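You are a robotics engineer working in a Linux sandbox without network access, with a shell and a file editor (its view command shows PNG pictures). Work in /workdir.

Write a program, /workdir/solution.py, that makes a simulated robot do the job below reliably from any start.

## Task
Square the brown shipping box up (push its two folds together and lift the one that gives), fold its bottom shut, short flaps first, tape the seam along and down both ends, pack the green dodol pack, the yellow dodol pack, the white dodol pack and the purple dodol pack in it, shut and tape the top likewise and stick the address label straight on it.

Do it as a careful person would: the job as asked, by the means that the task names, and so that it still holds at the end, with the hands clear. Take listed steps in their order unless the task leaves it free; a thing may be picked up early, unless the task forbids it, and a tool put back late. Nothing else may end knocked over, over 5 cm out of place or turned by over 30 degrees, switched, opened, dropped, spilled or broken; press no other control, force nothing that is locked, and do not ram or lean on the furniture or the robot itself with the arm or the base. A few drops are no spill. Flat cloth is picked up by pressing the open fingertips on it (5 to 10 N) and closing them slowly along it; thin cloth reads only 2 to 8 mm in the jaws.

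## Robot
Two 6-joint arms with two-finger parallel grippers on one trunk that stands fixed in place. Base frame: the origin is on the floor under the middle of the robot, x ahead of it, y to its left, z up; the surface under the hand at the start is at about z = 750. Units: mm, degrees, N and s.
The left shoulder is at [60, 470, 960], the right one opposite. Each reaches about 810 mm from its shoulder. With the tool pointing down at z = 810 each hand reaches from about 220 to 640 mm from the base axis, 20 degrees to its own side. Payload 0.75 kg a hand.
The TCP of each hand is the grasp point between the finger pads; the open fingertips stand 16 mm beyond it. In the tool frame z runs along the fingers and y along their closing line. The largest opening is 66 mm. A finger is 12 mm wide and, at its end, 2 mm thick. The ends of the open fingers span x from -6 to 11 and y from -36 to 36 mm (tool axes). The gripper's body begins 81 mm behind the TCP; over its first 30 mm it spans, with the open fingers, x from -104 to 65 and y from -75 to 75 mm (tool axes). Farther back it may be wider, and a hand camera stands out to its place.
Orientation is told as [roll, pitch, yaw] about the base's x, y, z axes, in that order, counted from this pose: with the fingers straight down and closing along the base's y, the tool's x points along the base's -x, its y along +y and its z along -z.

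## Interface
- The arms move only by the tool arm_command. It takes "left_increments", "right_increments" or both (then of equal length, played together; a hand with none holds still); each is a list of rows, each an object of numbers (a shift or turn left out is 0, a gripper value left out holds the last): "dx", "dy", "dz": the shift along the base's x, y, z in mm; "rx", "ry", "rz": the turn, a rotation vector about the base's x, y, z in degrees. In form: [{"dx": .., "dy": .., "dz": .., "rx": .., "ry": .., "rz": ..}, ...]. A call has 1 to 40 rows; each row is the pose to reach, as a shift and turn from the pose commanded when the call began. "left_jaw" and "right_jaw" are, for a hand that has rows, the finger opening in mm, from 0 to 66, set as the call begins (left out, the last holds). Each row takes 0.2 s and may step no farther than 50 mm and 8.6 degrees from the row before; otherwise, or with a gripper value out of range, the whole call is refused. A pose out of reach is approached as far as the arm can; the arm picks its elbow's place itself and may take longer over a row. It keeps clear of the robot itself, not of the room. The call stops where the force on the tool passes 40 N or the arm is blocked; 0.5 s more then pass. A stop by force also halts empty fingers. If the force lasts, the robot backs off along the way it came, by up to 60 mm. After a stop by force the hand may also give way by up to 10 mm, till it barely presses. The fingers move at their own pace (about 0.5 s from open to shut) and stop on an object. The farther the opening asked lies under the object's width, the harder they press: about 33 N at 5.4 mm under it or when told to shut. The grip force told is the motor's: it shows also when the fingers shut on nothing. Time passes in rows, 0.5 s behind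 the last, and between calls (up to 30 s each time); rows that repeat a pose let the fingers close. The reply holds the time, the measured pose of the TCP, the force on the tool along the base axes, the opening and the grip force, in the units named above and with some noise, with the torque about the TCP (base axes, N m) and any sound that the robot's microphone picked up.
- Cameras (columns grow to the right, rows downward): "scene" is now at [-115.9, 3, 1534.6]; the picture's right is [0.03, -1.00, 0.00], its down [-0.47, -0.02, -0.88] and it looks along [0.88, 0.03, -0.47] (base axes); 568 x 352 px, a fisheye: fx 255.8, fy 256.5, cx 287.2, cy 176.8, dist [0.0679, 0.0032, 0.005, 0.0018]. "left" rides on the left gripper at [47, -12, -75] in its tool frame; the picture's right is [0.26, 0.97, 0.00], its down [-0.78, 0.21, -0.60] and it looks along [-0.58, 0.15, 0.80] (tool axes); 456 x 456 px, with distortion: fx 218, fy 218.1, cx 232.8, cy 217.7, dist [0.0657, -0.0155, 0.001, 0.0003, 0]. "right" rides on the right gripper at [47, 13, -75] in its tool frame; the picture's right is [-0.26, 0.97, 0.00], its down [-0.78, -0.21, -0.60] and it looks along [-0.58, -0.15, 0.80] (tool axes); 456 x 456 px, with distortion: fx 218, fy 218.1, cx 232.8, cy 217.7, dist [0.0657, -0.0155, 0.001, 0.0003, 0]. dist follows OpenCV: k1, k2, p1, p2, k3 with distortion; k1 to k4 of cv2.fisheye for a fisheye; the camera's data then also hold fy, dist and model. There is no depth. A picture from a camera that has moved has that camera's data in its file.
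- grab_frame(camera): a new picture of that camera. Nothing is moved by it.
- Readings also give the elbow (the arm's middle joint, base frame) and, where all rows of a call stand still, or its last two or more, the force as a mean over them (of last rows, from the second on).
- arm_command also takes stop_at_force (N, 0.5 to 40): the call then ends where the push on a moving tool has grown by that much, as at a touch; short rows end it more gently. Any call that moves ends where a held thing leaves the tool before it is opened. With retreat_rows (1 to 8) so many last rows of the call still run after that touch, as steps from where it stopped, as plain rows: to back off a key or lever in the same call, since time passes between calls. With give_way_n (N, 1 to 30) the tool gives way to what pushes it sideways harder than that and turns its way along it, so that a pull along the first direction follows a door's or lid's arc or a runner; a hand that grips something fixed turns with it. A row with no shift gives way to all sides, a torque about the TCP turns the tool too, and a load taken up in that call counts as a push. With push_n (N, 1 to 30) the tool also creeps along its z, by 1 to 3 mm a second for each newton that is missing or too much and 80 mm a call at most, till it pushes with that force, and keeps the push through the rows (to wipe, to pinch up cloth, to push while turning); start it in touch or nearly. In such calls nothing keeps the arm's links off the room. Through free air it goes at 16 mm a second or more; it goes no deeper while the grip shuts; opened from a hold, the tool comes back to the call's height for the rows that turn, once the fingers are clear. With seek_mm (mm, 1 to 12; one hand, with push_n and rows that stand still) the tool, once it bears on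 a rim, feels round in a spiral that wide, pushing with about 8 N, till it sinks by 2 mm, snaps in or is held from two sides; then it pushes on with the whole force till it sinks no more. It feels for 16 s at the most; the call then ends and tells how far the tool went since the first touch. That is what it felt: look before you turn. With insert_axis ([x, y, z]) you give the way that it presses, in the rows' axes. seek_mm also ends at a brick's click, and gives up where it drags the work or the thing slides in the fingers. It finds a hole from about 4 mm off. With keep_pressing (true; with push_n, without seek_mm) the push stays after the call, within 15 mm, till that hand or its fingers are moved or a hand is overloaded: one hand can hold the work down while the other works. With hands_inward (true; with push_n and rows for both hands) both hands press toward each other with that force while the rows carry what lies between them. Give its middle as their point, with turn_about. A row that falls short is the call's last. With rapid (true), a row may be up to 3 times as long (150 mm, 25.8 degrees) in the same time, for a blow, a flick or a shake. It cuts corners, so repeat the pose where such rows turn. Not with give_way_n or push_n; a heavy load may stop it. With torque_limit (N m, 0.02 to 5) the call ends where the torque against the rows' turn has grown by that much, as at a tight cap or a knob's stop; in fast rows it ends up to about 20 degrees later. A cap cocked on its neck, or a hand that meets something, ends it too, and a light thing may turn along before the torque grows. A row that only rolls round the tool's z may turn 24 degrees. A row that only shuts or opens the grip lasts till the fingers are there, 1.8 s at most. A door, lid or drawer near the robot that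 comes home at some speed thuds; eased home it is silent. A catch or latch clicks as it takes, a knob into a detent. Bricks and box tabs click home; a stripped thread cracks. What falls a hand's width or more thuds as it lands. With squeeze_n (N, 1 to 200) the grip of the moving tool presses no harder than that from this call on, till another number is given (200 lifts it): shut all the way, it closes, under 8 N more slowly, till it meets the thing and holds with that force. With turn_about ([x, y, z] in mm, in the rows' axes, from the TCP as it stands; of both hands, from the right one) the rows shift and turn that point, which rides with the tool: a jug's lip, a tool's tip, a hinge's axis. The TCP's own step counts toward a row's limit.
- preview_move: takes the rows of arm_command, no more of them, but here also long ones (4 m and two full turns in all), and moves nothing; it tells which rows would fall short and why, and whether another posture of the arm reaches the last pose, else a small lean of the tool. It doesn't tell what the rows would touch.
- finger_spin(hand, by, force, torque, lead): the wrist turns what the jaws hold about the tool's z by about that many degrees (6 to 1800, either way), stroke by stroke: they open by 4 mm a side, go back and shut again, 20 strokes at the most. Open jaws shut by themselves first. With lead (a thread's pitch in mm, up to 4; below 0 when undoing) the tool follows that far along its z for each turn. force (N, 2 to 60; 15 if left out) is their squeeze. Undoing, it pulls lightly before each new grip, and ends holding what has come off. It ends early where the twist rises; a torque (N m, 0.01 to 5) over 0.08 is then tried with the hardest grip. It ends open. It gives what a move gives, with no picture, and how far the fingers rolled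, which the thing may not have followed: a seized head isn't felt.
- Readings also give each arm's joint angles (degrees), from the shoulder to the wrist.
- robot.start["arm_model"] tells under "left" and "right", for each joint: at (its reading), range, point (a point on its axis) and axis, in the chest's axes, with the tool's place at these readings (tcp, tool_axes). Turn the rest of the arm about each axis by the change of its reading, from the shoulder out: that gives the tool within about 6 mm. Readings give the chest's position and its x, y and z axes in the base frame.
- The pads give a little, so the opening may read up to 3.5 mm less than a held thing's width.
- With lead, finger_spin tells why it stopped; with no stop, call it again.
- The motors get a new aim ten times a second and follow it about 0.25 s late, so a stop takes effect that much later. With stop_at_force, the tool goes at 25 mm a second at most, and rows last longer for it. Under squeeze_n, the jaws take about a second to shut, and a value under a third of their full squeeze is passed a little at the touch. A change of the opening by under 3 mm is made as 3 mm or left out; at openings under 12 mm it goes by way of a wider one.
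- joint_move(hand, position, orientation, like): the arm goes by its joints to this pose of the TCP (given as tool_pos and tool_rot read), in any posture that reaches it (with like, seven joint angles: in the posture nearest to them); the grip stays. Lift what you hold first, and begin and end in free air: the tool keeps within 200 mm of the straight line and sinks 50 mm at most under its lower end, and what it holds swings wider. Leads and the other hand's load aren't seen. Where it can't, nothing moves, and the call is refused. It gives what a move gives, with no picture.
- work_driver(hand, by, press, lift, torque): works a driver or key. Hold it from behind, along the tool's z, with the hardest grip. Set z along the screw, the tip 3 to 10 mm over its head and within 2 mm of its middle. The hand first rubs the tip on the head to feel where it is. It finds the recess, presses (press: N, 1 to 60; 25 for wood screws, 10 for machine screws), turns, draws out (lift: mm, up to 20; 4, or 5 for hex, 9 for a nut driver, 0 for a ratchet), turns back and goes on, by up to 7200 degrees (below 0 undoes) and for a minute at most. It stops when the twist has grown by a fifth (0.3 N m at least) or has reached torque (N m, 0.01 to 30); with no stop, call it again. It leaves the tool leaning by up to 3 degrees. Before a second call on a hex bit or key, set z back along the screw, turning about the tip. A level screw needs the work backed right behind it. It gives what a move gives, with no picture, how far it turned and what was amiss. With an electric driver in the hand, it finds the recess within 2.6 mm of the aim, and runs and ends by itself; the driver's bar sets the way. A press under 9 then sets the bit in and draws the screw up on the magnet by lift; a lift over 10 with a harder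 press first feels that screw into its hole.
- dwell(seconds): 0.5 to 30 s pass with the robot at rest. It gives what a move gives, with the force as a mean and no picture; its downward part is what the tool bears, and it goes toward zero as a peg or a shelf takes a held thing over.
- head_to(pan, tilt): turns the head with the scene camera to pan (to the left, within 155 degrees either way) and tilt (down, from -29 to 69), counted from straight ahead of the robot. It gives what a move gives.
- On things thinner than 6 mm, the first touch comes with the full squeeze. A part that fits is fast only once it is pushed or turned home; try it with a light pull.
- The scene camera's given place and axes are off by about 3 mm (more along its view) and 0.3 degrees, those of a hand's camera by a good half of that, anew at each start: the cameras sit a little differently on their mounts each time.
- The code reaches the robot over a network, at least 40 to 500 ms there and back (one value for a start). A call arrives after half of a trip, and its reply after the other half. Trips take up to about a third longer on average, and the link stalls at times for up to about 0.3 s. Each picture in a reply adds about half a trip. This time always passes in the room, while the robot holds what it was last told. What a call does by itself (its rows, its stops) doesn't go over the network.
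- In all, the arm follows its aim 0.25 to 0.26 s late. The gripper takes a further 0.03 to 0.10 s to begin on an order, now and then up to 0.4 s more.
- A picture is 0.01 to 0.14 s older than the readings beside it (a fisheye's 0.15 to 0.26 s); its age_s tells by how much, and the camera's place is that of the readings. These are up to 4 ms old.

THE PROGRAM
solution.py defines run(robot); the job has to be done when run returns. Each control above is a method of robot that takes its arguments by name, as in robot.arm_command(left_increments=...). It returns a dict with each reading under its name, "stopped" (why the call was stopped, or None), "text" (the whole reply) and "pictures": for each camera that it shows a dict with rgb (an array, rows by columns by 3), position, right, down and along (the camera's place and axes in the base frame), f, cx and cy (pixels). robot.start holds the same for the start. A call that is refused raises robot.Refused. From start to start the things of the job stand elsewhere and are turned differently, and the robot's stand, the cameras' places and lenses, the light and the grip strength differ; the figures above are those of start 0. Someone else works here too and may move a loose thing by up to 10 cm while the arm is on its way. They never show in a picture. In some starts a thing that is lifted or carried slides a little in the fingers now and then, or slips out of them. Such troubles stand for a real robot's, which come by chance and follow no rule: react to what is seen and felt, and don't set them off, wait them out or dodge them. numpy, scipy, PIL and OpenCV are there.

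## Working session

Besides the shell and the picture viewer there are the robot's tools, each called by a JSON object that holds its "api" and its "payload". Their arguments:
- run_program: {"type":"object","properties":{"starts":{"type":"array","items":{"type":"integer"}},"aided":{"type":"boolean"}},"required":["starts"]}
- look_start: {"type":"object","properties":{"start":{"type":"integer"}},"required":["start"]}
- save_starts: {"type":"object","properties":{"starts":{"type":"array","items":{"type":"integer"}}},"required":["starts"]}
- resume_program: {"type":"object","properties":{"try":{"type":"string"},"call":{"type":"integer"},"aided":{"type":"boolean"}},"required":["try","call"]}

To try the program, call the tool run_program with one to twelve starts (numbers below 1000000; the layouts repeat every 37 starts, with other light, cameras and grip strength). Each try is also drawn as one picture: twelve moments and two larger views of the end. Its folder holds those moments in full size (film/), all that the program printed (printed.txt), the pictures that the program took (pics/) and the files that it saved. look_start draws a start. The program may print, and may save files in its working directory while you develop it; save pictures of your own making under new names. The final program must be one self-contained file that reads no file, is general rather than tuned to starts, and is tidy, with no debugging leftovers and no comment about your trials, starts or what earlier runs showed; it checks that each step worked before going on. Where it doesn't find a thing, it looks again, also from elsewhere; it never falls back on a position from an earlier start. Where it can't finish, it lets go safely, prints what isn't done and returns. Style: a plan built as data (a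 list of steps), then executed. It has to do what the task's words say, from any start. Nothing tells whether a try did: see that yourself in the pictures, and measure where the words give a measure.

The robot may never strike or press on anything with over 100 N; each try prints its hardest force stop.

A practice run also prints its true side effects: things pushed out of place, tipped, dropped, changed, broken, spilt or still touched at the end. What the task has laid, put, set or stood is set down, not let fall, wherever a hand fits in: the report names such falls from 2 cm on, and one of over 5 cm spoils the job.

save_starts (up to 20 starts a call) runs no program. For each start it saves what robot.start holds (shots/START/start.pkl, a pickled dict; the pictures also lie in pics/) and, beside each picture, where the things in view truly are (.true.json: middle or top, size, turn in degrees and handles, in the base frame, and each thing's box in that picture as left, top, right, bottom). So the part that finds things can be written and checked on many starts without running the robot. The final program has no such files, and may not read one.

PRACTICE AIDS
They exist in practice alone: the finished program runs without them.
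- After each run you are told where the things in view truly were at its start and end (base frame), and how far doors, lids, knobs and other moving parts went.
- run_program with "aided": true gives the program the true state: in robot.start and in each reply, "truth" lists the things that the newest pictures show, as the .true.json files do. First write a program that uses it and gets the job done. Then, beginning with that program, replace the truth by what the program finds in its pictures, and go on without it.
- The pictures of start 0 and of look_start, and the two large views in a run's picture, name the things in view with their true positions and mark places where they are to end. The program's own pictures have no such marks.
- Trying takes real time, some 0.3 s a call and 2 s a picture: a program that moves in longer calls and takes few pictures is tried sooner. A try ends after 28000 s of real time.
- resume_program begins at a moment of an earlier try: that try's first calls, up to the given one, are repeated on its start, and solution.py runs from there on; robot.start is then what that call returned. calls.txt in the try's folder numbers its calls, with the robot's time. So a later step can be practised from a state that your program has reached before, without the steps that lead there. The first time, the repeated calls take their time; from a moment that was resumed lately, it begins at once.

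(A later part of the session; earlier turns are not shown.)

```bash
cd /workdir && cat src/arms.py src/clear.py src/debug.py mk.sh dry.py dev.py
```

```text
# ---------------------------------------------------------------- moving soft arms accurately

SAG = vec(1.0, 0.19, 0.10, 0.7, 0.4, 1.5)
FRICTION = vec(0.19, 0.62, 0.25, 0.24, 0.33, 0.30)
FRICTION_PER_LOAD = vec(0, 0.07, 0.11, 0, 0, 0)
HOME_POSTURE = vec(0, 0, 90, 0, 90, 0)
ROW_KEYS = ("dx", "dy", "dz", "rx", "ry", "rz")


class Failed(Exception):
    """A step did not work."""


def joint_torques(hand, q, load, push, tip):
    """What each joint bears (N m) with a held `load` (kg, middle) while its `tip` pushes with a force."""
    T, elbow, wrist = forward(hand, q)
    s, base = -SIDE[hand], shoulder(hand)
    pitch = rot(UP, s * q[0])[:, 1]
    forearm = unit(wrist - elbow)
    axes = np.array([s * UP, pitch, pitch, s * forearm, rot(forearm, s * q[3]) @ pitch, s * T[:3, 2]])
    origins = np.array([base, base, elbow, wrist, wrist, wrist])
    torques = np.zeros(6)
    weight = -9.81 * UP
    for force, at, joints in ((0.8 * weight, base + 0.75 * (elbow - base), 2),
                              (0.75 * weight, elbow + 0.55 * (wrist - elbow), 3),
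                              (0.9 * weight, apply(T, (-8, 0, -120)), 6),
                              (load[0] * weight, apply(T, load[1]), 6), (-push, apply(T, tip), 6)):
        moments = np.cross((at - origins[:joints]) / 1000, force)
        torques[:joints] += (axes[:joints] * moments).sum(1)
    return torques


def nearest_posture(hand, T, like):
    found = postures(hand, T)
    return min(found, key=lambda q: np.abs(wrap(q - like))[3:].sum()) if found else None


def in_range(q, margin=3.0):
    return q is not None and joint_margin(q) > margin and q[2] > 24


class Arm:
    """One arm: its calibration, what it was last told and the joint angles it truly has."""

    def __init__(self, hand, reply):
        self.hand = hand
        self.offsets = np.zeros(6)
        self.mount = np.eye(4)
        self.load = (0.0, np.zeros(3))
        self.push, self.tip = np.zeros(3), vec(0, 0, 16)
        self.lean = np.zeros(6)
        self.bias = np.zeros((2, 6))
        self.read(reply)
        self.told, self.aim_q = self.read_T, self.q

    def read(self, reply):
        self.read_T = read_pose(reply, self.hand)
        joints = read_joints(reply, self.hand)
        solved = nearest_posture(self.hand, self.read_T, joints)
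        self.read_q = solved if solved is not None and np.abs(solved - joints).max() < 1.5 else joints
        self.opening = reply[self.hand + "_gripper_width"]
        self.force = np.array(reply[self.hand + "_wrist_force"])

    @property
    def q(self):
        return self.read_q + self.offsets

    @property
    def T(self):
        return forward(self.hand, self.q)[0]

    @property
    def aim(self):
        return forward(self.hand, self.aim_q)[0]

    def solve(self, poses):
        """Joint angles along a path, or None where the arm cannot follow it."""
        path, q = [], self.aim_q
        for T in poses:
            nxt = nearest_posture(self.hand, T, q)
            if not in_range(nxt, 1.5) or np.abs(nxt - q).max() > 70:
                return None
            path.append(nxt)
            q = nxt
        return path

    def order(self, q, push):
        """The pose to tell the robot so that the joints come to rest at q, sag and friction allowed for."""
        self.lean = np.clip(self.lean + 2.5 * (q - self.aim_q), -1, 1)
        self.aim_q, self.push = q, push
        return self.told_for(q)

    def told_for(self, q):
        torques = joint_torques(self.hand, q, self.load, self.push, self.tip)
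        told = q - self.offsets - SAG * torques + self.lean * (FRICTION + FRICTION_PER_LOAD * np.abs(torques))
        told += (self.bias[0] * (1 - self.lean) + self.bias[1] * (1 + self.lean)) / 2
        told = np.clip(told, JOINT_LOW + 0.5, JOINT_HIGH - 0.5)
        told[2] = max(told[2], 19.0)
        return forward(self.hand, told)[0]


def pushing(place):
    """A place on a path is a pose, or a pose and the force to push with there."""
    return place if isinstance(place, tuple) else (place, np.zeros(3))


def spaced(starts, paths, step, turn):
    """The paths of one or two hands cut into rows of pose and push that keep in step with each other."""
    rows, at = {h: [] for h in paths}, {h: pushing(place) for h, place in starts.items()}
    for i in range(max(map(len, paths.values()))):
        to = {h: pushing(p[min(i, len(p) - 1)]) for h, p in paths.items()}
        n = math.ceil(max(max(*np.divide(gap(at[h][0], to[h][0]), (step, turn)),
                              np.linalg.norm(at[h][1] - to[h][1]) / 3, 1) for h in paths))
        for h in paths:
            rows[h] += [(blend(at[h][0], to[h][0], t), at[h][1] + t * (to[h][1] - at[h][1]))
                        for t in np.arange(1, n + 1) / n]
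        at = to
    return rows


class Body:
    """Both arms and the cameras, in true coordinates."""

    def __init__(self, robot):
        self.robot = robot
        self.reply = robot.start
        self.arms = {h: Arm(h, robot.start) for h in SIDE}
        self.scene_fix = np.eye(4)

    def __getitem__(self, hand):
        return self.arms[hand]

    def call(self, name, **arguments):
        self.reply = getattr(self.robot, name)(**arguments)
        for arm in self.arms.values():
            arm.read(self.reply)
        return self.reply["stopped"]

    def send(self, told, jaws=None, **options):
        """Plays told poses; after a stop, takes the place where the arms are as their aim."""
        rows = spaced({h: self[h].told for h in told}, told, 48, 8.3)
        rows = {h: [T for T, _ in places] for h, places in rows.items()}
        for k in range(0, len(next(iter(rows.values()))), 40):
            arguments = dict(options)
            for hand, poses in rows.items():
                A = self[hand].told
                arguments[hand + "_increments"] = [
                    dict(zip(ROW_KEYS, map(float, np.r_[B[:3, 3] - A[:3, 3], rotvec(B[:3, :3] @ A[:3, :3].T)])))
                    for B in poses[k:k + 40]]
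                self[hand].told = poses[k:k + 40][-1]
                if jaws and hand in jaws:
                    arguments[hand + "_jaw"] = float(jaws[hand])
            stopped = self.call("arm_command", **arguments)
            if stopped:
                print("stopped:", stopped)
                for hand in rows:
                    self.swing(hand, self[hand].T, self[hand].q)
                return stopped
        return None

    def go(self, paths, jaws=None, step=36.0, turn=7.0, hold=0, **options):
        """Moves one or both hands along straight lines through the given poses."""
        rows = spaced({h: (self[h].aim, self[h].push) for h in paths}, paths, step, turn)
        rows = {h: places + places[-1:] * hold for h, places in rows.items()}
        solved = {h: self[h].solve([T for T, _ in places]) for h, places in rows.items()}
        for hand, path in solved.items():
            if path is None:
                raise Failed(f"the {hand} hand cannot follow a path to {rows[hand][-1][0][:3, 3].round()}")
        told = {h: [self[h].order(q, push) for q, (_, push) in zip(solved[h], rows[h])] for h in rows}
        return self.send(told, jaws, **options)

    def move(self, hand, *poses, jaw=None, **options):
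        return self.go({hand: list(poses)}, None if jaw is None else {hand: jaw}, **options)

    def grip(self, hand, opening, **options):
        return self.send({hand: [self[hand].told] * 2}, {hand: opening}, **options)

    def swing(self, hand, T, like=HOME_POSTURE):
        """Goes by the joints; this also makes the told pose known exactly."""
        arm = self[hand]
        T, arm.push = pushing(T)
        q = nearest_posture(hand, T, like)
        if q is None:
            raise Failed(f"the {hand} hand cannot reach {T[:3, 3].round()}")
        arm.lean, arm.aim_q = np.clip(q - arm.q, -1, 1), q
        arm.told = arm.told_for(q)
        return self.call("joint_move", hand=hand, position=[float(x) for x in arm.told[:3, 3]],
                         orientation=euler(arm.told), like=[float(x) for x in np.insert(q, 2, 0)])

    def settle(self, *hands):
        """After a move in free air: learns from what error remains, for the moves to come."""
        for hand in hands:
            arm = self[hand]
            if gap(arm.T, arm.aim)[0] > 12:
                raise Failed(f"something blocks the {hand} hand")
            error = np.clip(arm.aim_q - arm.q, -0.5, 0.5)
            arm.bias += 0.6 * error * [arm.lean < -0.8, arm.lean > 0.8]

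    def look(self, camera):
        reply = self.robot.grab_frame(camera=camera)
        view = View(reply["pictures"][camera])
        if camera in SIDE:
            arm = self[camera]
            view.in_tool, view.read_q = inv(arm.read_T) @ view.T, arm.read_q
            view.T = arm.T @ arm.mount @ view.in_tool
        else:
            view.T = self.scene_fix @ view.T
        view.reply = reply
        return view



# ---------------------------------------------------------------- keeping the hand clear of things

def block(low, high, pitch=14.0):
    """Points on the faces of a block."""
    axes = [np.linspace(a, b, max(2, math.ceil((b - a) / pitch) + 1)) for a, b in zip(low, high)]
    grid = np.stack(np.meshgrid(*axes, indexing="ij"), -1).reshape(-1, 3)
    return grid[((grid == low) | (grid == high)).any(1)]


def finger_points(opening):
    rows = []
    for z in (16, 8, 0, -10, -20, -30, -42, -55, -68):
        low, high = np.interp(-z, (-16, 52), (-4, -32)), np.interp(-z, (-16, 52), (11, 31))
        thick = np.interp(-z, (-16, 30, 55), (2, 20, 25))
        rows += [(x, s * (opening / 2 + y), z) for s in (-1, 1) for y in (0, thick)
                 for x in np.linspace(low, high, 2 if z > 0 else 4)]
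    return np.array(rows)


HAND_BODY = np.concatenate([block((-30, -75, -105), (15, 75, -75)), block((30, -34, -97), (65, 34, -68)),
                            block((-104, -25, -140), (-40, 25, -90)), block((-40, -35, -215), (35, 35, -105), 24)])


def hand_points(opening):
    return np.concatenate([finger_points(opening), HAND_BODY])


def distances(points, blocks):
    """From each point to each block (middles, axes, half sizes); below zero inside."""
    middles, axes, sizes = blocks
    d = np.abs(np.einsum("npi,pij->npj", points[:, None] - middles, axes)) - sizes
    return np.linalg.norm(np.maximum(d, 0), axis=-1) + np.minimum(d.max(-1), 0)
import pickle, json, os
np.set_printoptions(precision=1, suppress=True, linewidth=200)
DRY = False
KNOWN = {26: {"left": vec(-.13, .14, -.58, 1.04, .21, 1.6), "right": vec(-.75, -.7, .62, 2.43, -.74, -.73)}}

def truth(r):
    return {x["name"].replace("brown shipping box", "box"): x for x in r.get("truth", [])}

def snap(b, cam, name=None):
    v = b.look(cam)
    if name:
        with open(name + ".pkl", "wb") as f:
            pickle.dump(dict(v.reply, readings={k: x for k, x in b.reply.items() if k not in ("pictures", "truth")}, camT=v.T, tools={h: b[h].T for h in SIDE}), f)
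        cv2.imwrite(name + ".png", v.rgb[:, :, ::-1])
    return v

def show(b, tag, *hands):
    for h in hands or SIDE:
        a = b[h]
        print(tag, h[0], "t%.0f" % b.reply["time_s"], a.T[:3, 3], "e", a.T[:3, 3] - a.aim[:3, 3], "%.1f" % gap(a.T, a.aim)[1], "F", a.force.round(), "w", a.opening)

def down(p, yaw=0, tilt=0, az=None):
    """tool down, turned by yaw, leaning so that it points toward azimuth az"""
    az = yaw if az is None else az
    return pose(rot(rot(UP, az) @ vec(0, -1, 0), tilt) @ rot(UP, yaw) @ TOOL_DOWN if tilt else rot(UP, yaw) @ TOOL_DOWN, p)

def boxtruth(r, tag=""):
    t = truth(r)
    s = tag
    if "box" in t: s += " box %s yaw %s tilt %s" % (t["box"]["centre"], t["box"]["yaw"], t["box"]["tilt"])
    for k, x in t.items():
        if k.startswith("box ") and "now" in x: s += " %s=%d" % ("".join(w[0] for w in k.split()[1:]), x["now"])
    print(s)

def begin(robot, start=26, sync=True):
    b = Body(robot)
    for h in SIDE:
        b[h].offsets = KNOWN[start][h]
        b[h].aim_q = b[h].q
        if sync: b.swing(h, b[h].T, b[h].q)
    return b

def guntruth(r, tag=""):
    t = truth(r)
    print(tag, [(k, {a: v for a, v in x.items() if a not in ("name", "box")}) for k, x in t.items() if "tape" in k])

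def aim_cam(h, campos, target, up=UP, below=20):
    """tool pose whose camera stands at campos and sees target `below` degrees from the middle, away from the fingers"""
    Rc = Rotation.from_matrix(CAM_AXES[h]).as_matrix()
    z = unit(np.asarray(target, float) - campos)
    y = unit(up - z * np.dot(up, z))
    C = np.column_stack([np.cross(y, z), y, z]) @ rot(vec(1, 0, 0), -below)
    R = C @ Rc.T
    return pose(R, np.asarray(campos, float) - R @ CAM_AT[h])
CAM_AT = {"left": vec(47, -12, -75), "right": vec(47, 13, -75)}
CAM_AXES = {"left": np.array([[0.26, 0.97, 0.0], [-0.78, 0.21, -0.6], [-0.58, 0.15, 0.8]]).T, "right": np.array([[-0.26, 0.97, 0.0], [-0.78, -0.21, -0.6], [-0.58, -0.15, 0.8]]).T}

ROLLER = vec(141, -50, 0)
def gun_in_hand(b, H0, r):
    x = truth(r)["red tape gun"]; T = b["right"].T
    def make(p): return pose(from_rotvec((p[4], p[0], p[5])), (p[1], p[2], p[3])) @ H0
    def res(p):
        G = T @ make(p)
        return np.r_[G[:3, 3] - x["centre"], apply(G, (-93.6, -18, 0)) - x["handles"][0], (math.degrees(math.acos(G[2, 2])) - x["tilt"]), p[4] * 0.7, p[5] * 0.3, p[1:4] * 0.02]
    f = least_squares(res, np.zeros(6)); print("in hand", f.x, "%.1f" % np.abs(f.fun).max())
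    return make(f.x)

def touching(R, point, at):
    """pose with axes R whose tool-frame point `at` lies on `point`"""
    return pose(R, np.asarray(point, float) - R @ np.asarray(at, float))

def lean(az, t):
    """unit vector leaning t from straight down toward azimuth az"""
    a, t = math.radians(az), math.radians(t)
    return vec(math.cos(a) * math.sin(t), math.sin(a) * math.sin(t), -math.cos(t))

def best_flip(b, hand, poses):
    """the path as given or rolled by 180, whichever keeps the joints farther from their ends"""
    best = None
    for flip in (0, 180):
        path = [T @ pose(rot(UP, flip)) for T in poses]
        for q in postures(hand, path[0]):
            qs = []
            for T, _ in spaced({0: path[0]}, {0: path}, 30, 6)[0]:
                n = nearest_posture(hand, T, q)
                if n is None or np.abs(n - q).max() > 40: qs = None; break
                qs.append(n); q = n
            if qs is None: continue
            score = min(min(joint_margin(q) for q in qs), 25) - 0.05 * np.abs(qs[0] - b[hand].q)[3:].sum()
            if best is None or score > best[0]: best = (score, path, qs)
    if best is None: raise Failed("no path for " + hand)
    print(hand, "score %.0f" % best[0], best[2][0], best[2][-1])
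    return best[1], best[2][0]

def boxpose(r):
    """box frame from the truth of its walls and flaps"""
    t = truth(r); P, Q = [], []
    M = box_plates(90, np.zeros((2, 4)))[0]
    for w, n in enumerate(("front", "right", "back", "left")):
        x = t.get("box %s wall" % n) if w else t.get("box")
        if x: P.append(M[w]); Q.append(x["centre"])
        for e, s in (("bottom", -1), ("top", 1)):
            x = t.get("box %s %s flap" % (n, e))
            if x: P.append(M[w] + UP * s * HALF_HEIGHT[w]); Q.append(x["pivot"])
    P, Q = np.array(P), np.array(Q, float)
    R = Rotation.align_vectors(Q - Q.mean(0), P - P.mean(0))[0].as_matrix()
    T = pose(R, Q.mean(0) - R @ P.mean(0))
    print("box at", T[:3, 3], "x", T[:3, 0].round(2).tolist(), "z", T[:3, 2].round(2).tolist(), "n", len(P), "err %.1f" % np.abs(apply(T, P) - Q).max())
    return T

LOG = []
_call = Body.call
def _logged(self, name, **a):
    out = _call(self, name, **a)
    r = self.reply
    for h in SIDE:
        arm = self[h]
        tq = nearest_posture(h, arm.told, arm.read_q)
        if tq is not None and not out: LOG.append((h, name, r["time_s"], tq, arm.read_q, r[h + "_wrist_force"], r[h + "_torque"], arm.lean, arm.load[0]))
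    if not DRY:
        with open("log.pkl", "wb") as f: pickle.dump(LOG, f)
    return out
Body.call = _logged
def heard(b): return [l for l in b.reply["text"].split("\n") if "heard" in l]

def station(B, z=930.5): return pose(rot(UP, wrap(math.degrees(math.atan2(B[1, 0], B[0, 0])), 180)), (B[0, 3], B[1, 3], z))
def finger(S, h, x, y, z, tilt, turn=0, roll=0, which=0, side=11):
    s = SIDE[h]
    M = rot(UP, turn) @ rot(vec(0, 1, 0), roll) @ tool_axes(lean(-90 * s, tilt), (s, 0, 0))
    return S @ touching(M, (x, y, z), (side, which * s * 34, 16))
def roller_at(S, H, x, z, tilt=0, y=0, f=(0, 0)):
    M = rot(Y_AXIS, -tilt) @ np.column_stack([(0, 0, -1), (1, 0, 0), (0, -1, 0)])
    return S @ pose(M, vec(x, y, z) - M @ ROLLER) @ inv(H), S[:3, :3] @ vec(f[0], 0, f[1])
GUN_H = inv(down((-52, -18, -4), 0, 38) @ pose(rot(UP, 180)))
import io, contextlib
def gun_report(b, tag, r, S, H, h):
    with contextlib.redirect_stdout(io.StringIO()):
        S2 = station(boxpose(r), S[2, 3])
        H2 = gun_in_hand(b, H, r) if not DRY and "red tape gun" in truth(r) else H
    R = b["right"]; G = inv(S2) @ R.T @ H2; D = inv(S) @ S2
    print(tag, "roller", apply(G, ROLLER), "kin", apply(inv(S) @ R.T @ H, ROLLER), "tilt %.0f" % math.degrees(math.atan2(G[0, 0], -G[2, 0])), "skew %.0f" % math.degrees(G[0, 2]), "box", D[:2, 3], "%.1f" % math.degrees(D[1, 0]), h, "dq", nearest_posture("right", R.told, R.read_q) - R.read_q)

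def route(b, hand, *options, quiet=False):
    """the best of several paths, and the posture to begin it in"""
    best = None
    for k, path in enumerate(options):
        poses = [T for T, _ in spaced({0: path[0]}, {0: path}, 30, 6)[0]]
        for q in postures(hand, poses[0]):
            qs = [q]
            for T in poses:
                n = nearest_posture(hand, T, qs[-1])
                if not in_range(n, 2) or np.abs(n - qs[-1]).max() > 35: break
                qs.append(n)
            else:
                score = min(min(joint_margin(q) for q in qs), 25) - 0.03 * np.abs(qs[0] - b[hand].q)[3:].sum()
                if best is None or score > best[0]: best = (score, k, qs)
    if best is None: raise Failed("no path for " + hand)
    if not quiet: print(hand, "option", best[1], "score %.0f" % best[0], best[2][0], best[2][-1], "min|q5| %.0f" % min(abs(q[4]) for q in best[2]))
    return options[best[1]], best[2][0]

def gun_back(b, G=pose(rot(UP, 10), (459, -498, 779)), turn=238):
    R = b["right"]
    grasp = G @ down((-58, -18, 0), 180)
    def held(p, yaw, at): M = rot(UP, yaw) @ rot(Y_AXIS, p) @ GUN_H[:3, :3].T; return pose(M, at)
    path = [shifted(grasp, (0, 0, 70)), grasp] + [shifted(grasp, G[:3, :3] @ vec(193 * (1 - math.cos(a)), 0, 193 * math.sin(a))) for a in (0.25, 0.5, 0.75)] + [held(38, 10 + turn * t, (450, -500 + 80 * t, 1000 + 50 * t)) for t in np.linspace(0, 1, 6)] + [held(85, 10 + turn, (500, -330, 1100))]
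    b.move("right", shifted(R.aim, (60, -120, 0)), *path[:4:-1], step=25)
    b.move("right", path[4], path[3], step=10)
    R.load = (0.25, vec(50, 0, 45))
    b.move("right", path[2], path[1], step=10)
    R.load, R.tip = (0, vec(0, 0, 0)), vec(0, 0, 16)
    b.move("right", path[1], hold=2)
    b.grip("right", 46); b.move("right", path[0], shifted(path[0], (0, 0, 130)), jaw=46)

def quiet_box(b, tag=None):
    r = snap(b, "scene", tag).reply
    with contextlib.redirect_stdout(io.StringIO()): B = boxpose(r)
    t = truth(r)
    print(tag, "t%.0f" % b.reply["time_s"], "box", B[:3, 3], "yaw %.1f" % wrap(math.degrees(math.atan2(B[1, 0], B[0, 0])), 180), "tilt %.1f" % math.degrees(math.acos(min(1, abs(B[2, 2])))), " ".join("%s=%d" % ("".join(w[0] for w in k.split()[1:]), x["now"]) for k, x in sorted(t.items()) if k.startswith("box ") and "now" in x and "flap" in k and (B[2, 2] > 0) == ("top" in k)))
    return B, t
def errs(b, *hands): return " ".join("%s %s" % (h[0], b[h].T[:3, 3] - b[h].aim[:3, 3]) for h in hands or SIDE)

def hands_gap(b):
    from scipy.spatial import cKDTree
    P, Q = (apply(b[h].aim, hand_points(b[h].opening)) for h in SIDE)
    return cKDTree(P).query(Q)[0].min()

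def gun_pick(b, G=pose(rot(UP, 10), (459, -498, 779)), turn=238):
    R = b["right"]
    grasp = G @ down((-52, -18, -4), 180)
    def held(p, yaw, at): M = rot(UP, yaw) @ rot(Y_AXIS, p) @ GUN_H[:3, :3].T; return pose(M, at)
    path = [shifted(grasp, (0, 0, 70)), grasp] + [shifted(grasp, G[:3, :3] @ vec(193 * (1 - math.cos(a)), 0, 193 * math.sin(a))) for a in (0.25, 0.5, 0.75)] + [held(38, 10 + turn * t, (450, -500 + 80 * t, 1000 + 50 * t)) for t in np.linspace(0, 1, 6)] + [held(85, 10 + turn, (500, -330, 1100))]
    path, q = route(b, "right", path)
    b.move("right", shifted(R.aim, (0, -80, 90)), jaw=46)
    b.swing("right", shifted(path[0], (0, 0, 120)), q)
    b.move("right", path[0]); b.settle("right"); snap(b, "right", "gun0"); b.move("right", grasp, step=15)
    b.grip("right", 0); print("gun grip", R.opening)
    R.load = (0.25, vec(50, 0, 45)); b.move("right", *path[2:5], step=12)
    R.load = (0.4, vec(50, 0, 45)); b.move("right", path[5], step=12)
    b.move("right", *path[6:], step=25, turn=7)
    return GUN_H if DRY else gun_in_hand(b, GUN_H, snap(b, "scene", "gun3").reply)
#!/bin/bash
# usage: mk.sh files...  -> solution.py
cat "$@" > /workdir/solution.py && python3 -m py_compile /workdir/solution.py && echo built
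#!/usr/bin/env python3
# dry.py state.pkl [solution.py]: runs the program on a purely kinematic robot (pictures and truth frozen) to check reach
import sys,pickle,os,runpy,numpy as np
S=runpy.run_path(os.path.abspath(sys.argv[2] if len(sys.argv)>2 else '/workdir/solution.py'))
globals().update({k:v for k,v in S.items() if not k.startswith('__')})
r=pickle.load(open(sys.argv[1],'rb'))
class Fake:
    class Refused(Exception): pass
    def __init__(s):
        s.frame=r; s.state=dict(r.get('readings',r)); s.start=dict(s.state); s.state['stopped']=None
        s.T={h:read_pose(s.state,h) for h in SIDE}; s.q={h:read_joints(s.state,h) for h in SIDE}
    def out(s,dt):
        s.state['time_s']+=dt
        for h in SIDE:
            s.state[h+'_tool_pos']=list(s.T[h][:3,3]); s.state[h+'_tool_rot']=euler(s.T[h]); s.state[h+'_joint angles']=list(np.insert(s.q[h],2,0))
        return dict(s.state)
    def arm_command(s,**a):
        n=0
        for h in SIDE:
            A=s.T[h]
            for row in a.get(h+'_increments',[]):
                s.T[h]=pose(from_rotvec([row[k] for k in('rx','ry','rz')])@A[:3,:3],A[:3,3]+[row[k] for k in('dx','dy','dz')])
                s.q[h]=nearest_posture(h,s.T[h],s.q[h]); n=len(a[h+'_increments'])
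            if h+'_jaw' in a: s.state[h+'_gripper_width']=a[h+'_jaw']
        return s.out(0.7+0.2*n)
    def joint_move(s,hand,position,orientation,like):
        s.T[hand]=read_pose({hand+'_tool_pos':position,hand+'_tool_rot':orientation},hand); s.q[hand]=nearest_posture(hand,s.T[hand],np.delete(like,2)); return s.out(2)
    def head_to(s,**a): return s.out(1)
    def dwell(s,seconds): return s.out(seconds)
    def grab_frame(s,camera): return dict(s.frame,pictures={camera:list(s.frame['pictures'].values())[0]})
os.makedirs('/tmp/dry',exist_ok=True); os.chdir('/tmp/dry')
g=S['run'].__globals__
g['DRY']=True
g['Body'].settle=lambda *a,**k:None
for n in ('show','boxtruth'): g[n]=lambda *a,**k:None
f=Fake(); S['run'](f); print('dry ok, t',f.state['time_s'])
import pickle, json, os, sys, glob
exec(open('/workdir/src/base.py').read()); exec(open('/workdir/src/cam.py').read())
np.set_printoptions(precision=1, suppress=True, linewidth=200)
def load(f):
    r=pickle.load(open(f,"rb")); r=dict(r.get("readings",{}),**r)
    v=View(list(r['pictures'].values())[0]); v.reply=r
    v.truth={x["name"].replace("brown shipping box", "box"): x for x in r.get("truth", [])}
    return v
def topview(v,z,x0,x1,y0,y1,res=0.5,grid=20,T=None):
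    xs=np.arange(x1,x0,-res); ys=np.arange(y1,y0,-res)
    P=np.stack(np.broadcast_arrays(xs[:,None],ys[None,:],z),-1).astype(float)
    if T is not None: P=apply(T,P)
    im=v.sample(P)[:,:,::-1].copy()
    if grid:
        o=im.copy()
        for x in np.arange(np.ceil(x0/grid)*grid,x1,grid):
            r=int(round((x1-x)/res)); cv2.line(o,(0,r),(im.shape[1],r),(0,255,0),1); cv2.putText(im,'%d'%x,(0,r),0,0.4,(0,255,255),1)
        for y in np.arange(np.ceil(y0/grid)*grid,y1,grid):
            c=int(round((y1-y)/res)); cv2.line(o,(c,0),(c,im.shape[0]),(0,255,0),1); cv2.putText(im,'%d'%y,(c,12),0,0.4,(0,255,255),1)
        im=cv2.addWeighted(im,0.75,o,0.25,0)
    return im
exec(open('/workdir/src/boxmodel.py').read())
def draw_plates(v,plates,im=None,s=2,col=(0,255,0)):
    if im is None: im=cv2.resize(v.rgb[:,:,::-1],None,fx=s,fy=s,interpolation=cv2.INTER_CUBIC)
    M,A,S=plates
    for m,a,z in zip(M,A,S):
        c=[m+a@(z*[i,j,1]) for i,j in((-1,-1),(1,-1),(1,1),(-1,1),(-1,-1))]
        P=np.concatenate([np.linspace(c[i],c[i+1],30) for i in range(4)])
        d=P-v.T[:3,3]; L=np.linalg.norm(d,axis=1)
        vis=hits(plates,v.T[:3,3],d/L[:,None]).min(1)>L-8
        for p in v.project(P[vis]):
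            if abs(p).max()<3000: cv2.circle(im,tuple(np.round((p+0.5)*s-0.5).astype(int).tolist()),0 if s<2 else 1,col,-1)
    return im
def flat_box(x,y,yaw):
    R=rot(UP,yaw+90)@np.column_stack([(0,1,0),(0,0,1),(1,0,0)])
    a=math.radians(2)
    return Box(pose(R,vec(x,y,753.5)+R@vec(-80*math.cos(a),80*math.sin(a),0)),2)
```

```bash
cd /workdir && for f in e8 e9 e11 e13 e16 e23 e24; do echo "#### $f"; cat exp/$f.py; done
```

```text
#### e8

def run(robot):
    b = begin(robot)
    b.call("head_to", pan=-12, tilt=52)
    x0, yB = 440, -207
    PL, PR = vec(3, -3, 12), vec(12, 0, 12)
    def hands(theta, alpha, pre, shift=0, lift=0):
        k = min(theta / 70, 1)
        a, be = math.radians(alpha), math.radians(theta - alpha)
        out = 3 * k - pre
        A = vec(x0, yB - shift + 220 * math.cos(a), 754.5 + 220 * math.sin(a))
        C = vec(x0, yB - shift - 160 * math.cos(be), 756 + 160 * math.sin(be))
        d = unit(A - C)
        RL = tool_axes(lean(-90, 30 + 15 * k), (0, 1, 0))
        RR = tool_axes(lean(90, 10 - 13 * k), (1, 0, 0))
        if RR[1, 0] < 0: RR = RR @ rot(UP, 180)
        return touching(RL, A + d * out + UP * lift, PL), touching(RR, C - d * out + UP * lift, PR)
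    def go(states, **kw):
        p = [hands(*s) for s in states]
        return b.go({"left": [x[0] for x in p], "right": [x[1] for x in p]}, **kw)
    def rep(tag):
        A, C = apply(b["left"].T, PL), apply(b["right"].T, PR)
        d = np.linalg.norm(A - C)
        print(tag, "A", A, "C", C, "theta %.0f" % math.degrees(math.acos(np.clip(((d - 5) ** 2 - 220 ** 2 - 160 ** 2) / 2 / 220 / 160, -1, 1))), b["left"].force, b["right"].force)
        boxtruth(snap(b, "scene", "s_" + tag).reply)
    go([(2, 0, -12, 0, 120), (2, 0, -12, 0, 15)], jaws={"left": 0, "right": 66})
    b.settle("left", "right")
    go([(2, 0, -12, 0, 0)], step=6); show(b, "down")
    go([(2, 0, 7, 0, 0)], step=5); rep("in")
    last = 2
    for th in (12, 30, 60, 90, 112):
        go([(t, 0.22 * t, 7, max(0, t - 12) * 0.9) for t in np.linspace(last, th, 5)[1:]], step=12); rep("t%d" % th)
        last = th
    snap(b, "left", "l0"); snap(b, "right", "r0")
    go([(100, 12, 4, 90), (92, 4, 0, 90)], step=8); rep("relax")
    go([(92, 2, -25, 90), (92, 2, -40, 90, 60)], step=8); rep("off")
    b.call("dwell", seconds=20); rep("wait")
#### e9

def run(robot):
    b = begin(robot)
    x0, yB = 440, -207
    PL, PR = vec(3, -3, 12), vec(12, 0, 12)
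    def hands(theta, alpha, pre, shift=0, lift=0):
        k = min(theta / 70, 1); m = np.clip((theta - 112) / 28, 0, 1)
        a, be = math.radians(alpha), math.radians(theta - alpha)
        out = 3 * k - pre
        A = vec(x0, yB - shift + 220 * math.cos(a), 754.5 + 220 * math.sin(a))
        C = vec(x0, yB - shift - 160 * math.cos(be), 756 + 160 * math.sin(be))
        d = unit(A - C)
        RL = tool_axes(lean(-90, 30 + 15 * k - 10 * m), (0, 1, 0))
        RR = tool_axes(lean(90, 10 - 13 * k + 28 * m), (1, 0, 0))
        if RR[1, 0] < 0: RR = RR @ rot(UP, 180)
        return touching(RL, A + d * out + UP * lift, PL), touching(RR, C - d * out + UP * lift, PR)
    def go(states, **kw):
        p = [hands(*s) for s in states]
        return b.go({"left": [x[0] for x in p], "right": [x[1] for x in p]}, **kw)
    def rep(tag):
        A, C = apply(b["left"].T, PL), apply(b["right"].T, PR)
        d = np.linalg.norm(A - C)
        print(tag, "A", A, "C", C, "theta %.0f" % math.degrees(math.acos(np.clip(((d - 5) ** 2 - 220 ** 2 - 160 ** 2) / 2 / 220 / 160, -1, 1))), b["left"].force, b["right"].force)
        boxtruth(snap(b, "scene", "s_" + tag).reply)
    go([(112, 25, 7, 60)]); rep("a")
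    go([(124, 38, 7, 30), (136, 50, 7, 10)], step=8); rep("b")
    b.call("dwell", seconds=15); rep("c")
    go([(124, 38, 7, 30), (112, 25, 7, 70), (100, 12, 4, 90), (92, 4, 0, 90)], step=12); rep("relax")
    go([(92, 2, -25, 90), (92, 2, -50, 90, 60)], step=12); rep("off")
    b.call("dwell", seconds=10); rep("wait")
#### e11

def run(robot):
    b = begin(robot)
    B0 = boxpose(snap(b, "scene", "s0").reply)
    h = "right"
    psi = math.radians(0)
    grasp = pose(tool_axes((math.sin(psi), 0, math.cos(psi)), (0, 1, 0)), (0, 81.7, -129 + 22))
    def state(pitch, yaw, extra):
        a = math.radians(pitch)
        R = rot(UP, yaw) @ rot(Y_AXIS, pitch) @ np.column_stack([(0, 1, 0), (0, 0, 1), (1, 0, 0)])
        return pose(R, (440, -190, 750 + 129 * math.sin(a) + 83.5 * math.cos(a) + extra))
    G0 = B0 @ grasp
    path = [shifted(G0, -40 * G0[:3, 2]), G0] + [state(p, y, 30) @ grasp for p, y in ((0, 0), (20, -5), (40, -15), (60, -30), (75, -45), (85, -60), (90, -75), (90, -90))] + [state(90, -90, 0) @ grasp]
    path, q0 = best_flip(b, h, path)
    b.move("left", shifted(b["left"].aim, (0, 100, 200)))
    b.move(h, shifted(b[h].aim, (0, -40, 1080 - b[h].aim[2, 3])), jaw=40)
    b.swing(h, shifted(path[0], (0, 0, 100)), q0)
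    def go(i, j, **kw):
        b.move(h, *path[i:j], **kw); show(b, "%d" % j, h); r = snap(b, "scene", "s%d" % j).reply; boxtruth(r); boxpose(r)
    go(0, 1); b.settle(h)
    go(1, 2, step=15)
    b.grip(h, 0); show(b, "grip", h)
    go(2, 3, step=8)
    go(3, 5, step=15, turn=5)
    go(5, 7, step=15, turn=5)
    go(7, 10, step=15, turn=5)
    go(10, 11, step=6)
    b.grip(h, 40)
    b.move(h, shifted(path[-1], -70 * path[-1][:3, 2]))
    r = snap(b, "scene", "end").reply; boxtruth(r); boxpose(r)
#### e13

def run(robot):
    b = begin(robot)
    B = boxpose(snap(b, "scene", "s0").reply)
    def rep(tag, cam="scene"): show(b, tag); r = snap(b, cam, tag).reply; boxtruth(r); return boxpose(r)
    H = inv(B) @ b["right"].T
    def at(yaw, c): return pose(rot(UP, yaw) @ np.diag([1., -1, -1]), c) @ H
    b.move("right", shifted(b["right"].aim, (0, 0, 20)), at(-45, (410, -150, 899)), at(-90, (400, -120, 899)), at(-90, (390, -75, 899)), step=20)
    b.move("right", at(-90, (390, -75, 878)), step=6)
    b.grip("right", 40)
    b.move("right", shifted(b["right"].aim, (0, 0, 70)), jaw=40)
    B = rep("turned")
    c = B[:3, 3]; yaw = math.degrees(math.atan2(B[1, 0], B[0, 0])) + 90
    S = pose(rot(UP, yaw), (c[0], c[1], 923))
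    def finger(h, a, r, tilt, off=3.5):
        s = SIDE[h]; a = math.radians(a)
        u, w = r * math.sin(a) - off * math.cos(a), r * math.cos(a) + off * math.sin(a)
        return S @ touching(tool_axes(lean(-90 * s, tilt), (1, 0, 0)), (0, s * (110 - u), w), (3.5, 0, 16))
    def both(a, off=3.5): return {h: finger(h, a, 58, np.interp(a, (0, 90, 130), (50, 25, 15)) if h == "left" else np.interp(a, (0, 90), (50, 10)), off + 5) for h in SIDE}
    def go(*states, **kw): return b.go({h: [s[h] for s in states] for h in SIDE}, **kw)
    pre = both(0, 30)
    b.move("right", b["right"].aim, jaw=0); b.move("left", b["left"].aim, jaw=0)
    for h in SIDE:
        b.move(h, shifted(b[h].aim, (0, 0, 30)))
        b.swing(h, shifted(pre[h], (0, SIDE[h] * 30, 60)))
    go(pre); b.settle("left", "right")
    def off(tag):
        T = {h: b[h].aim for h in SIDE}
        go({h: shifted(T[h], (0, 0, 30)) for h in SIDE}, {h: shifted(pre[h], (0, 0, 50)) for h in SIDE}, step=15); rep(tag)
    go(*[both(a) for a in (0, 15, 30, 45)], step=10); rep("a45")
    go(*[both(a) for a in (60, 75, 90)], step=10); rep("a90")
    off("r90")
    go(*[both(a) for a in (30, 45, 60, 75, 90, 105, 120, 130)], step=12); rep("a130")
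    b.call("dwell", seconds=15)
    off("r130")
#### e16

def run(robot):
    b = begin(robot)
    B = boxpose(snap(b, "scene", "s0").reply)
    def rep(tag, cam="scene"): boxtruth(snap(b, cam, tag).reply, tag + " t%.0f" % b.reply["time_s"])
    c = B[:3, 3]; yaw = math.degrees(math.atan2(B[1, 0], B[0, 0])) + 90
    S = pose(rot(UP, yaw), (c[0], c[1], 923))
    def finger(h, a, r, tilt, off=3.5):
        s = SIDE[h]; a = math.radians(a)
        u, w = r * math.sin(a) - off * math.cos(a), r * math.cos(a) + off * math.sin(a)
        return S @ touching(tool_axes(lean(-90 * s, tilt), (s, 0, 0)), (0, s * (110 - u), w), (11, 0, 16))
    def both(a, off=3.5): return {h: finger(h, a, 50, np.interp(a, (70, 90, 130, 150), (28, 25, 15, 10)), off) for h in SIDE}
    def go(*states, **kw): return b.go({h: [s[h] for s in states] for h in SIDE}, **kw)
    pre = both(70, 25)
    for h in SIDE: b.swing(h, shifted(pre[h], (0, SIDE[h] * 10, 70)))
    go(pre); b.settle("left", "right")
    for top, secs in ((128, 30), (128, 60), (128, 120), (138, 20), (148, 20)):
        go(*[both(a) for a in (75, 90, 105, 120, top)], step=10)
        for k in range(max(1, secs // 30)): b.call("dwell", seconds=min(secs, 30))
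        rep("a%d" % top)
        go(both(110), both(85), pre, step=12); rep("rest")
        if secs == 120 or top == 148:
            b.call("dwell", seconds=30); rep("later")
#### e23

def run(robot):
    b = begin(robot)
    B = boxpose(snap(b, "scene", "s0").reply)
    def rep(tag, cam="scene"): show(b, tag); r = snap(b, cam, tag).reply; boxtruth(r); return boxpose(r)
    def go(*states, **kw):
        if b.go({h: [s[h] for s in states] for h in states[0]}, **kw): raise Failed("stop")
    go({h: shifted(b[h].aim, (0, 20 * SIDE[h], 60)) for h in SIDE}, {h: shifted(b[h].aim, (0, 130 * SIDE[h], 110)) for h in SIDE})
    grasp = B @ pose(tool_axes((0, 0, 1), (0, 1, 0)), (0, 81.75, -48 - 81 + 16))
    H = inv(B) @ grasp
    def at(yaw, c): return pose(rot(UP, yaw) @ np.diag([1., -1, -1]), c)
    path = [shifted(grasp, (0, 0, 70)), grasp, shifted(grasp, (0, 0, 20)), at(-45, (400, -70, 899)) @ H, at(-22, (400, -60, 899)) @ H, at(-22, (400, -60, 878)) @ H]
    path, q0 = best_flip(b, "right", path)
    b.swing("right", path[0], q0)
    b.move("right", path[0], jaw=40); b.settle("right"); b.move("right", path[1], step=15); b.grip("right", 0)
    b.move("right", *path[2:5], step=20); b.move("right", path[5], step=6); b.grip("right", 40)
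    b.move("right", shifted(b["right"].aim, (0, 0, 70)), jaw=40)
    B = rep("turned")
    if DRY: B = at(-22, (400, -60, 879))
    def station(B): return pose(rot(UP, wrap(math.degrees(math.atan2(B[1, 0], B[0, 0])), 180)), (B[0, 3], B[1, 3], 927))
    S = station(B)
    def spot(s, x, a, r, off):
        a = math.radians(a)
        u, w = r * math.sin(a) - off * math.cos(a), r * math.cos(a) + off * math.sin(a)
        return vec(x, s * (80 - u), w)
    def finger(h, a, r, tilt, off, turn=0):
        s = SIDE[h]
        return S @ touching(rot(UP, turn) @ tool_axes(lean(-90 * s, tilt), (s, 0, 0)), spot(s, -45, a, r, off + 3.5), (-4 if a < 90 - tilt else 11, 0, 16))
    def both(a, off=0): return {h: finger(h, a, 50, np.interp(a, (0, 90), (60, 45)), off) for h in SIDE}
    pre = both(0, 22)
    for h in SIDE:
        b.move(h, shifted(b[h].aim, (0, SIDE[h] * 40, 20)), jaw=66)
        b.swing(h, shifted(pre[h], (0, SIDE[h] * 30, 70)))
    go(pre); b.settle("left", "right")
    go(both(0), both(15, -3), both(29, -5), both(45, -6), step=8); rep("a45")
    go(both(60, -7), both(75, -8), both(90, -10), step=8); rep("a90")
    b.call("dwell", seconds=15)
    b.move("right", finger("right", 90, 42, 50, -10), step=5)
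    b.move("left", finger("left", 90, 60, 50, -5), finger("left", 90, 93, 52, -5), finger("left", 90, 93, 52, -14), step=6); B = rep("cross")
    b.move("right", shifted(b["right"].aim, (-15, -40, 70)), step=15)
    if not DRY: S = station(B)
    b.move("left", finger("left", 90, 80, 40, -20, 55), step=4, turn=4); rep("held")
    # gun
    G = pose(rot(UP, 10), (459, -498, 779))
    grasp = G @ down((-52, -18, -4), 180)
    H = inv(G @ down((-52, -18, -4), 0, 43) @ pose(rot(UP, 180))) @ G
    best = None
    for turn in (-120 - 2, 240 - 2):
        def held(p, yaw, at): R = rot(UP, yaw) @ rot(Y_AXIS, p) @ H[:3, :3].T; return pose(R, at)
        path = [shifted(grasp, (0, 0, 70)), grasp] + [shifted(grasp, G[:3, :3] @ vec(193 * (1 - math.cos(a)), 0, 193 * math.sin(a))) for a in (0.25, 0.5, 0.75)] + [held(43, 10 + turn * t, (450, -500 + 80 * t, 1000 + 50 * t)) for t in np.linspace(0, 1, 6)] + [held(85, 10 + turn, (500, -330, 1100))]
        for q in postures("right", path[0]):
            qs = [q]
            for T in spaced({0: path[0]}, {0: path}, 30, 6)[0]:
                n = nearest_posture("right", T, qs[-1])
                if not in_range(n, 2) or np.abs(n - qs[-1]).max() > 40: break
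                qs.append(n)
            else: best = path, q; print("gun path", turn, q, qs[-1])
    path, q = best
    b.move("right", shifted(b["right"].aim, (0, -80, 30)), jaw=46)
    b.swing("right", shifted(path[0], (0, 0, 80)), q)
    b.move("right", path[0]); b.settle("right"); snap(b, "right", "gun0"); b.move("right", grasp, step=15); show(b, "g", "right")
    b.grip("right", 0); snap(b, "right", "gun1")
    b["right"].load = (0.25, vec(50, 0, 45))
    b.move("right", *path[2:5], step=12)
    if not DRY: gun_in_hand(b, H, snap(b, "scene", "s1").reply)
    b["right"].load = (0.4, vec(50, 0, 45))
    b.move("right", path[5], step=12)
    if not DRY: gun_in_hand(b, H, snap(b, "scene", "s2").reply); snap(b, "right", "gun2")
    b.move("right", *path[6:], step=25, turn=7)
    if not DRY: gun_in_hand(b, H, snap(b, "scene", "s3").reply); snap(b, "right", "gun3")
#### e24

def run(robot):
    b = begin(robot, sync=False)
    B = boxpose(snap(b, "scene", "s0").reply)
    def rep(tag, cam="scene"): show(b, tag); r = snap(b, cam, tag).reply; boxtruth(r); return boxpose(r)
    def station(B): return pose(rot(UP, wrap(math.degrees(math.atan2(B[1, 0], B[0, 0])), 180)), (B[0, 3], B[1, 3], 930.5))
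    S = station(B)
    def finger(h, x, y, z, tilt, turn=0, roll=0, which=0):
        s = SIDE[h]
        R = rot(UP, turn) @ rot(vec(0, 1, 0), roll) @ tool_axes(lean(-90 * s, tilt), (s, 0, 0))
        return S @ touching(R, (x, y, z), (11, which * s * 34, 16))
    b.swing("right", (finger("right", -45, -34, 0, 47), -8 * UP), b["right"].q)
    b.swing("left", (finger("left", -45, 31, 0, 45), -8 * UP), b["left"].q)
    b.move("right", (finger("right", -45, -38, 0, 55), -11 * UP), step=4, turn=3); rep("sync")
    b["left"].tip = vec(11, 34, 16)
    b.move("left", *[(finger("left", -11, 31, 0, tilt, turn, roll, 1), -7 * UP) for tilt, turn, roll in ((45, 0, 8), (40, 30, 10), (35, 60, 10))], step=5, turn=4); rep("swung")
    b["left"].tip = vec(11, 0, 16)
    b.move("left", (finger("left", -11, 31, 0, 35, 62, 0, 1), -14 * UP), step=4, turn=3); rep("both")
    b.move("right", finger("right", -45, -38, 12, 55), shifted(finger("right", -45, -80, 70, 55), (0, 0, 0)), step=12); rep("held")
    # gun
    G = pose(rot(UP, 10), (459, -498, 779))
    grasp = G @ down((-52, -18, -4), 180)
    H = inv(G @ down((-52, -18, -4), 0, 38) @ pose(rot(UP, 180))) @ G
    best = None
    for turn in (-120 - 2, 240 - 2):
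        def held(p, yaw, at): R = rot(UP, yaw) @ rot(Y_AXIS, p) @ H[:3, :3].T; return pose(R, at)
        path = [shifted(grasp, (0, 0, 70)), grasp] + [shifted(grasp, G[:3, :3] @ vec(193 * (1 - math.cos(a)), 0, 193 * math.sin(a))) for a in (0.25, 0.5, 0.75)] + [held(38, 10 + turn * t, (450, -500 + 80 * t, 1000 + 50 * t)) for t in np.linspace(0, 1, 6)] + [held(85, 10 + turn, (500, -330, 1100))]
        for q in postures("right", path[0]):
            qs = [q]
            for T, _ in spaced({0: path[0]}, {0: path}, 30, 6)[0]:
                n = nearest_posture("right", T, qs[-1])
                if not in_range(n, 2) or np.abs(n - qs[-1]).max() > 40: break
                qs.append(n)
            else: best = path, q; print("gun path", turn, q, qs[-1])
    path, q = best
    b.move("right", shifted(b["right"].aim, (0, -80, 30)), jaw=46)
    b.swing("right", shifted(path[0], (0, 0, 80)), q)
    b.move("right", path[0]); b.settle("right"); snap(b, "right", "gun0"); b.move("right", grasp, step=15); show(b, "g", "right")
    b.grip("right", 0); snap(b, "right", "gun1")
    b["right"].load = (0.25, vec(50, 0, 45))
    b.move("right", *path[2:5], step=12)
    if not DRY: gun_in_hand(b, H, snap(b, "scene", "s1").reply)
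    b["right"].load = (0.4, vec(50, 0, 45))
    b.move("right", path[5], step=12)
    if not DRY: gun_in_hand(b, H, snap(b, "scene", "s2").reply); snap(b, "right", "gun2")
    b.move("right", *path[6:], step=25, turn=7)
    if not DRY: gun_in_hand(b, H, snap(b, "scene", "s3").reply); snap(b, "right", "gun3")
```

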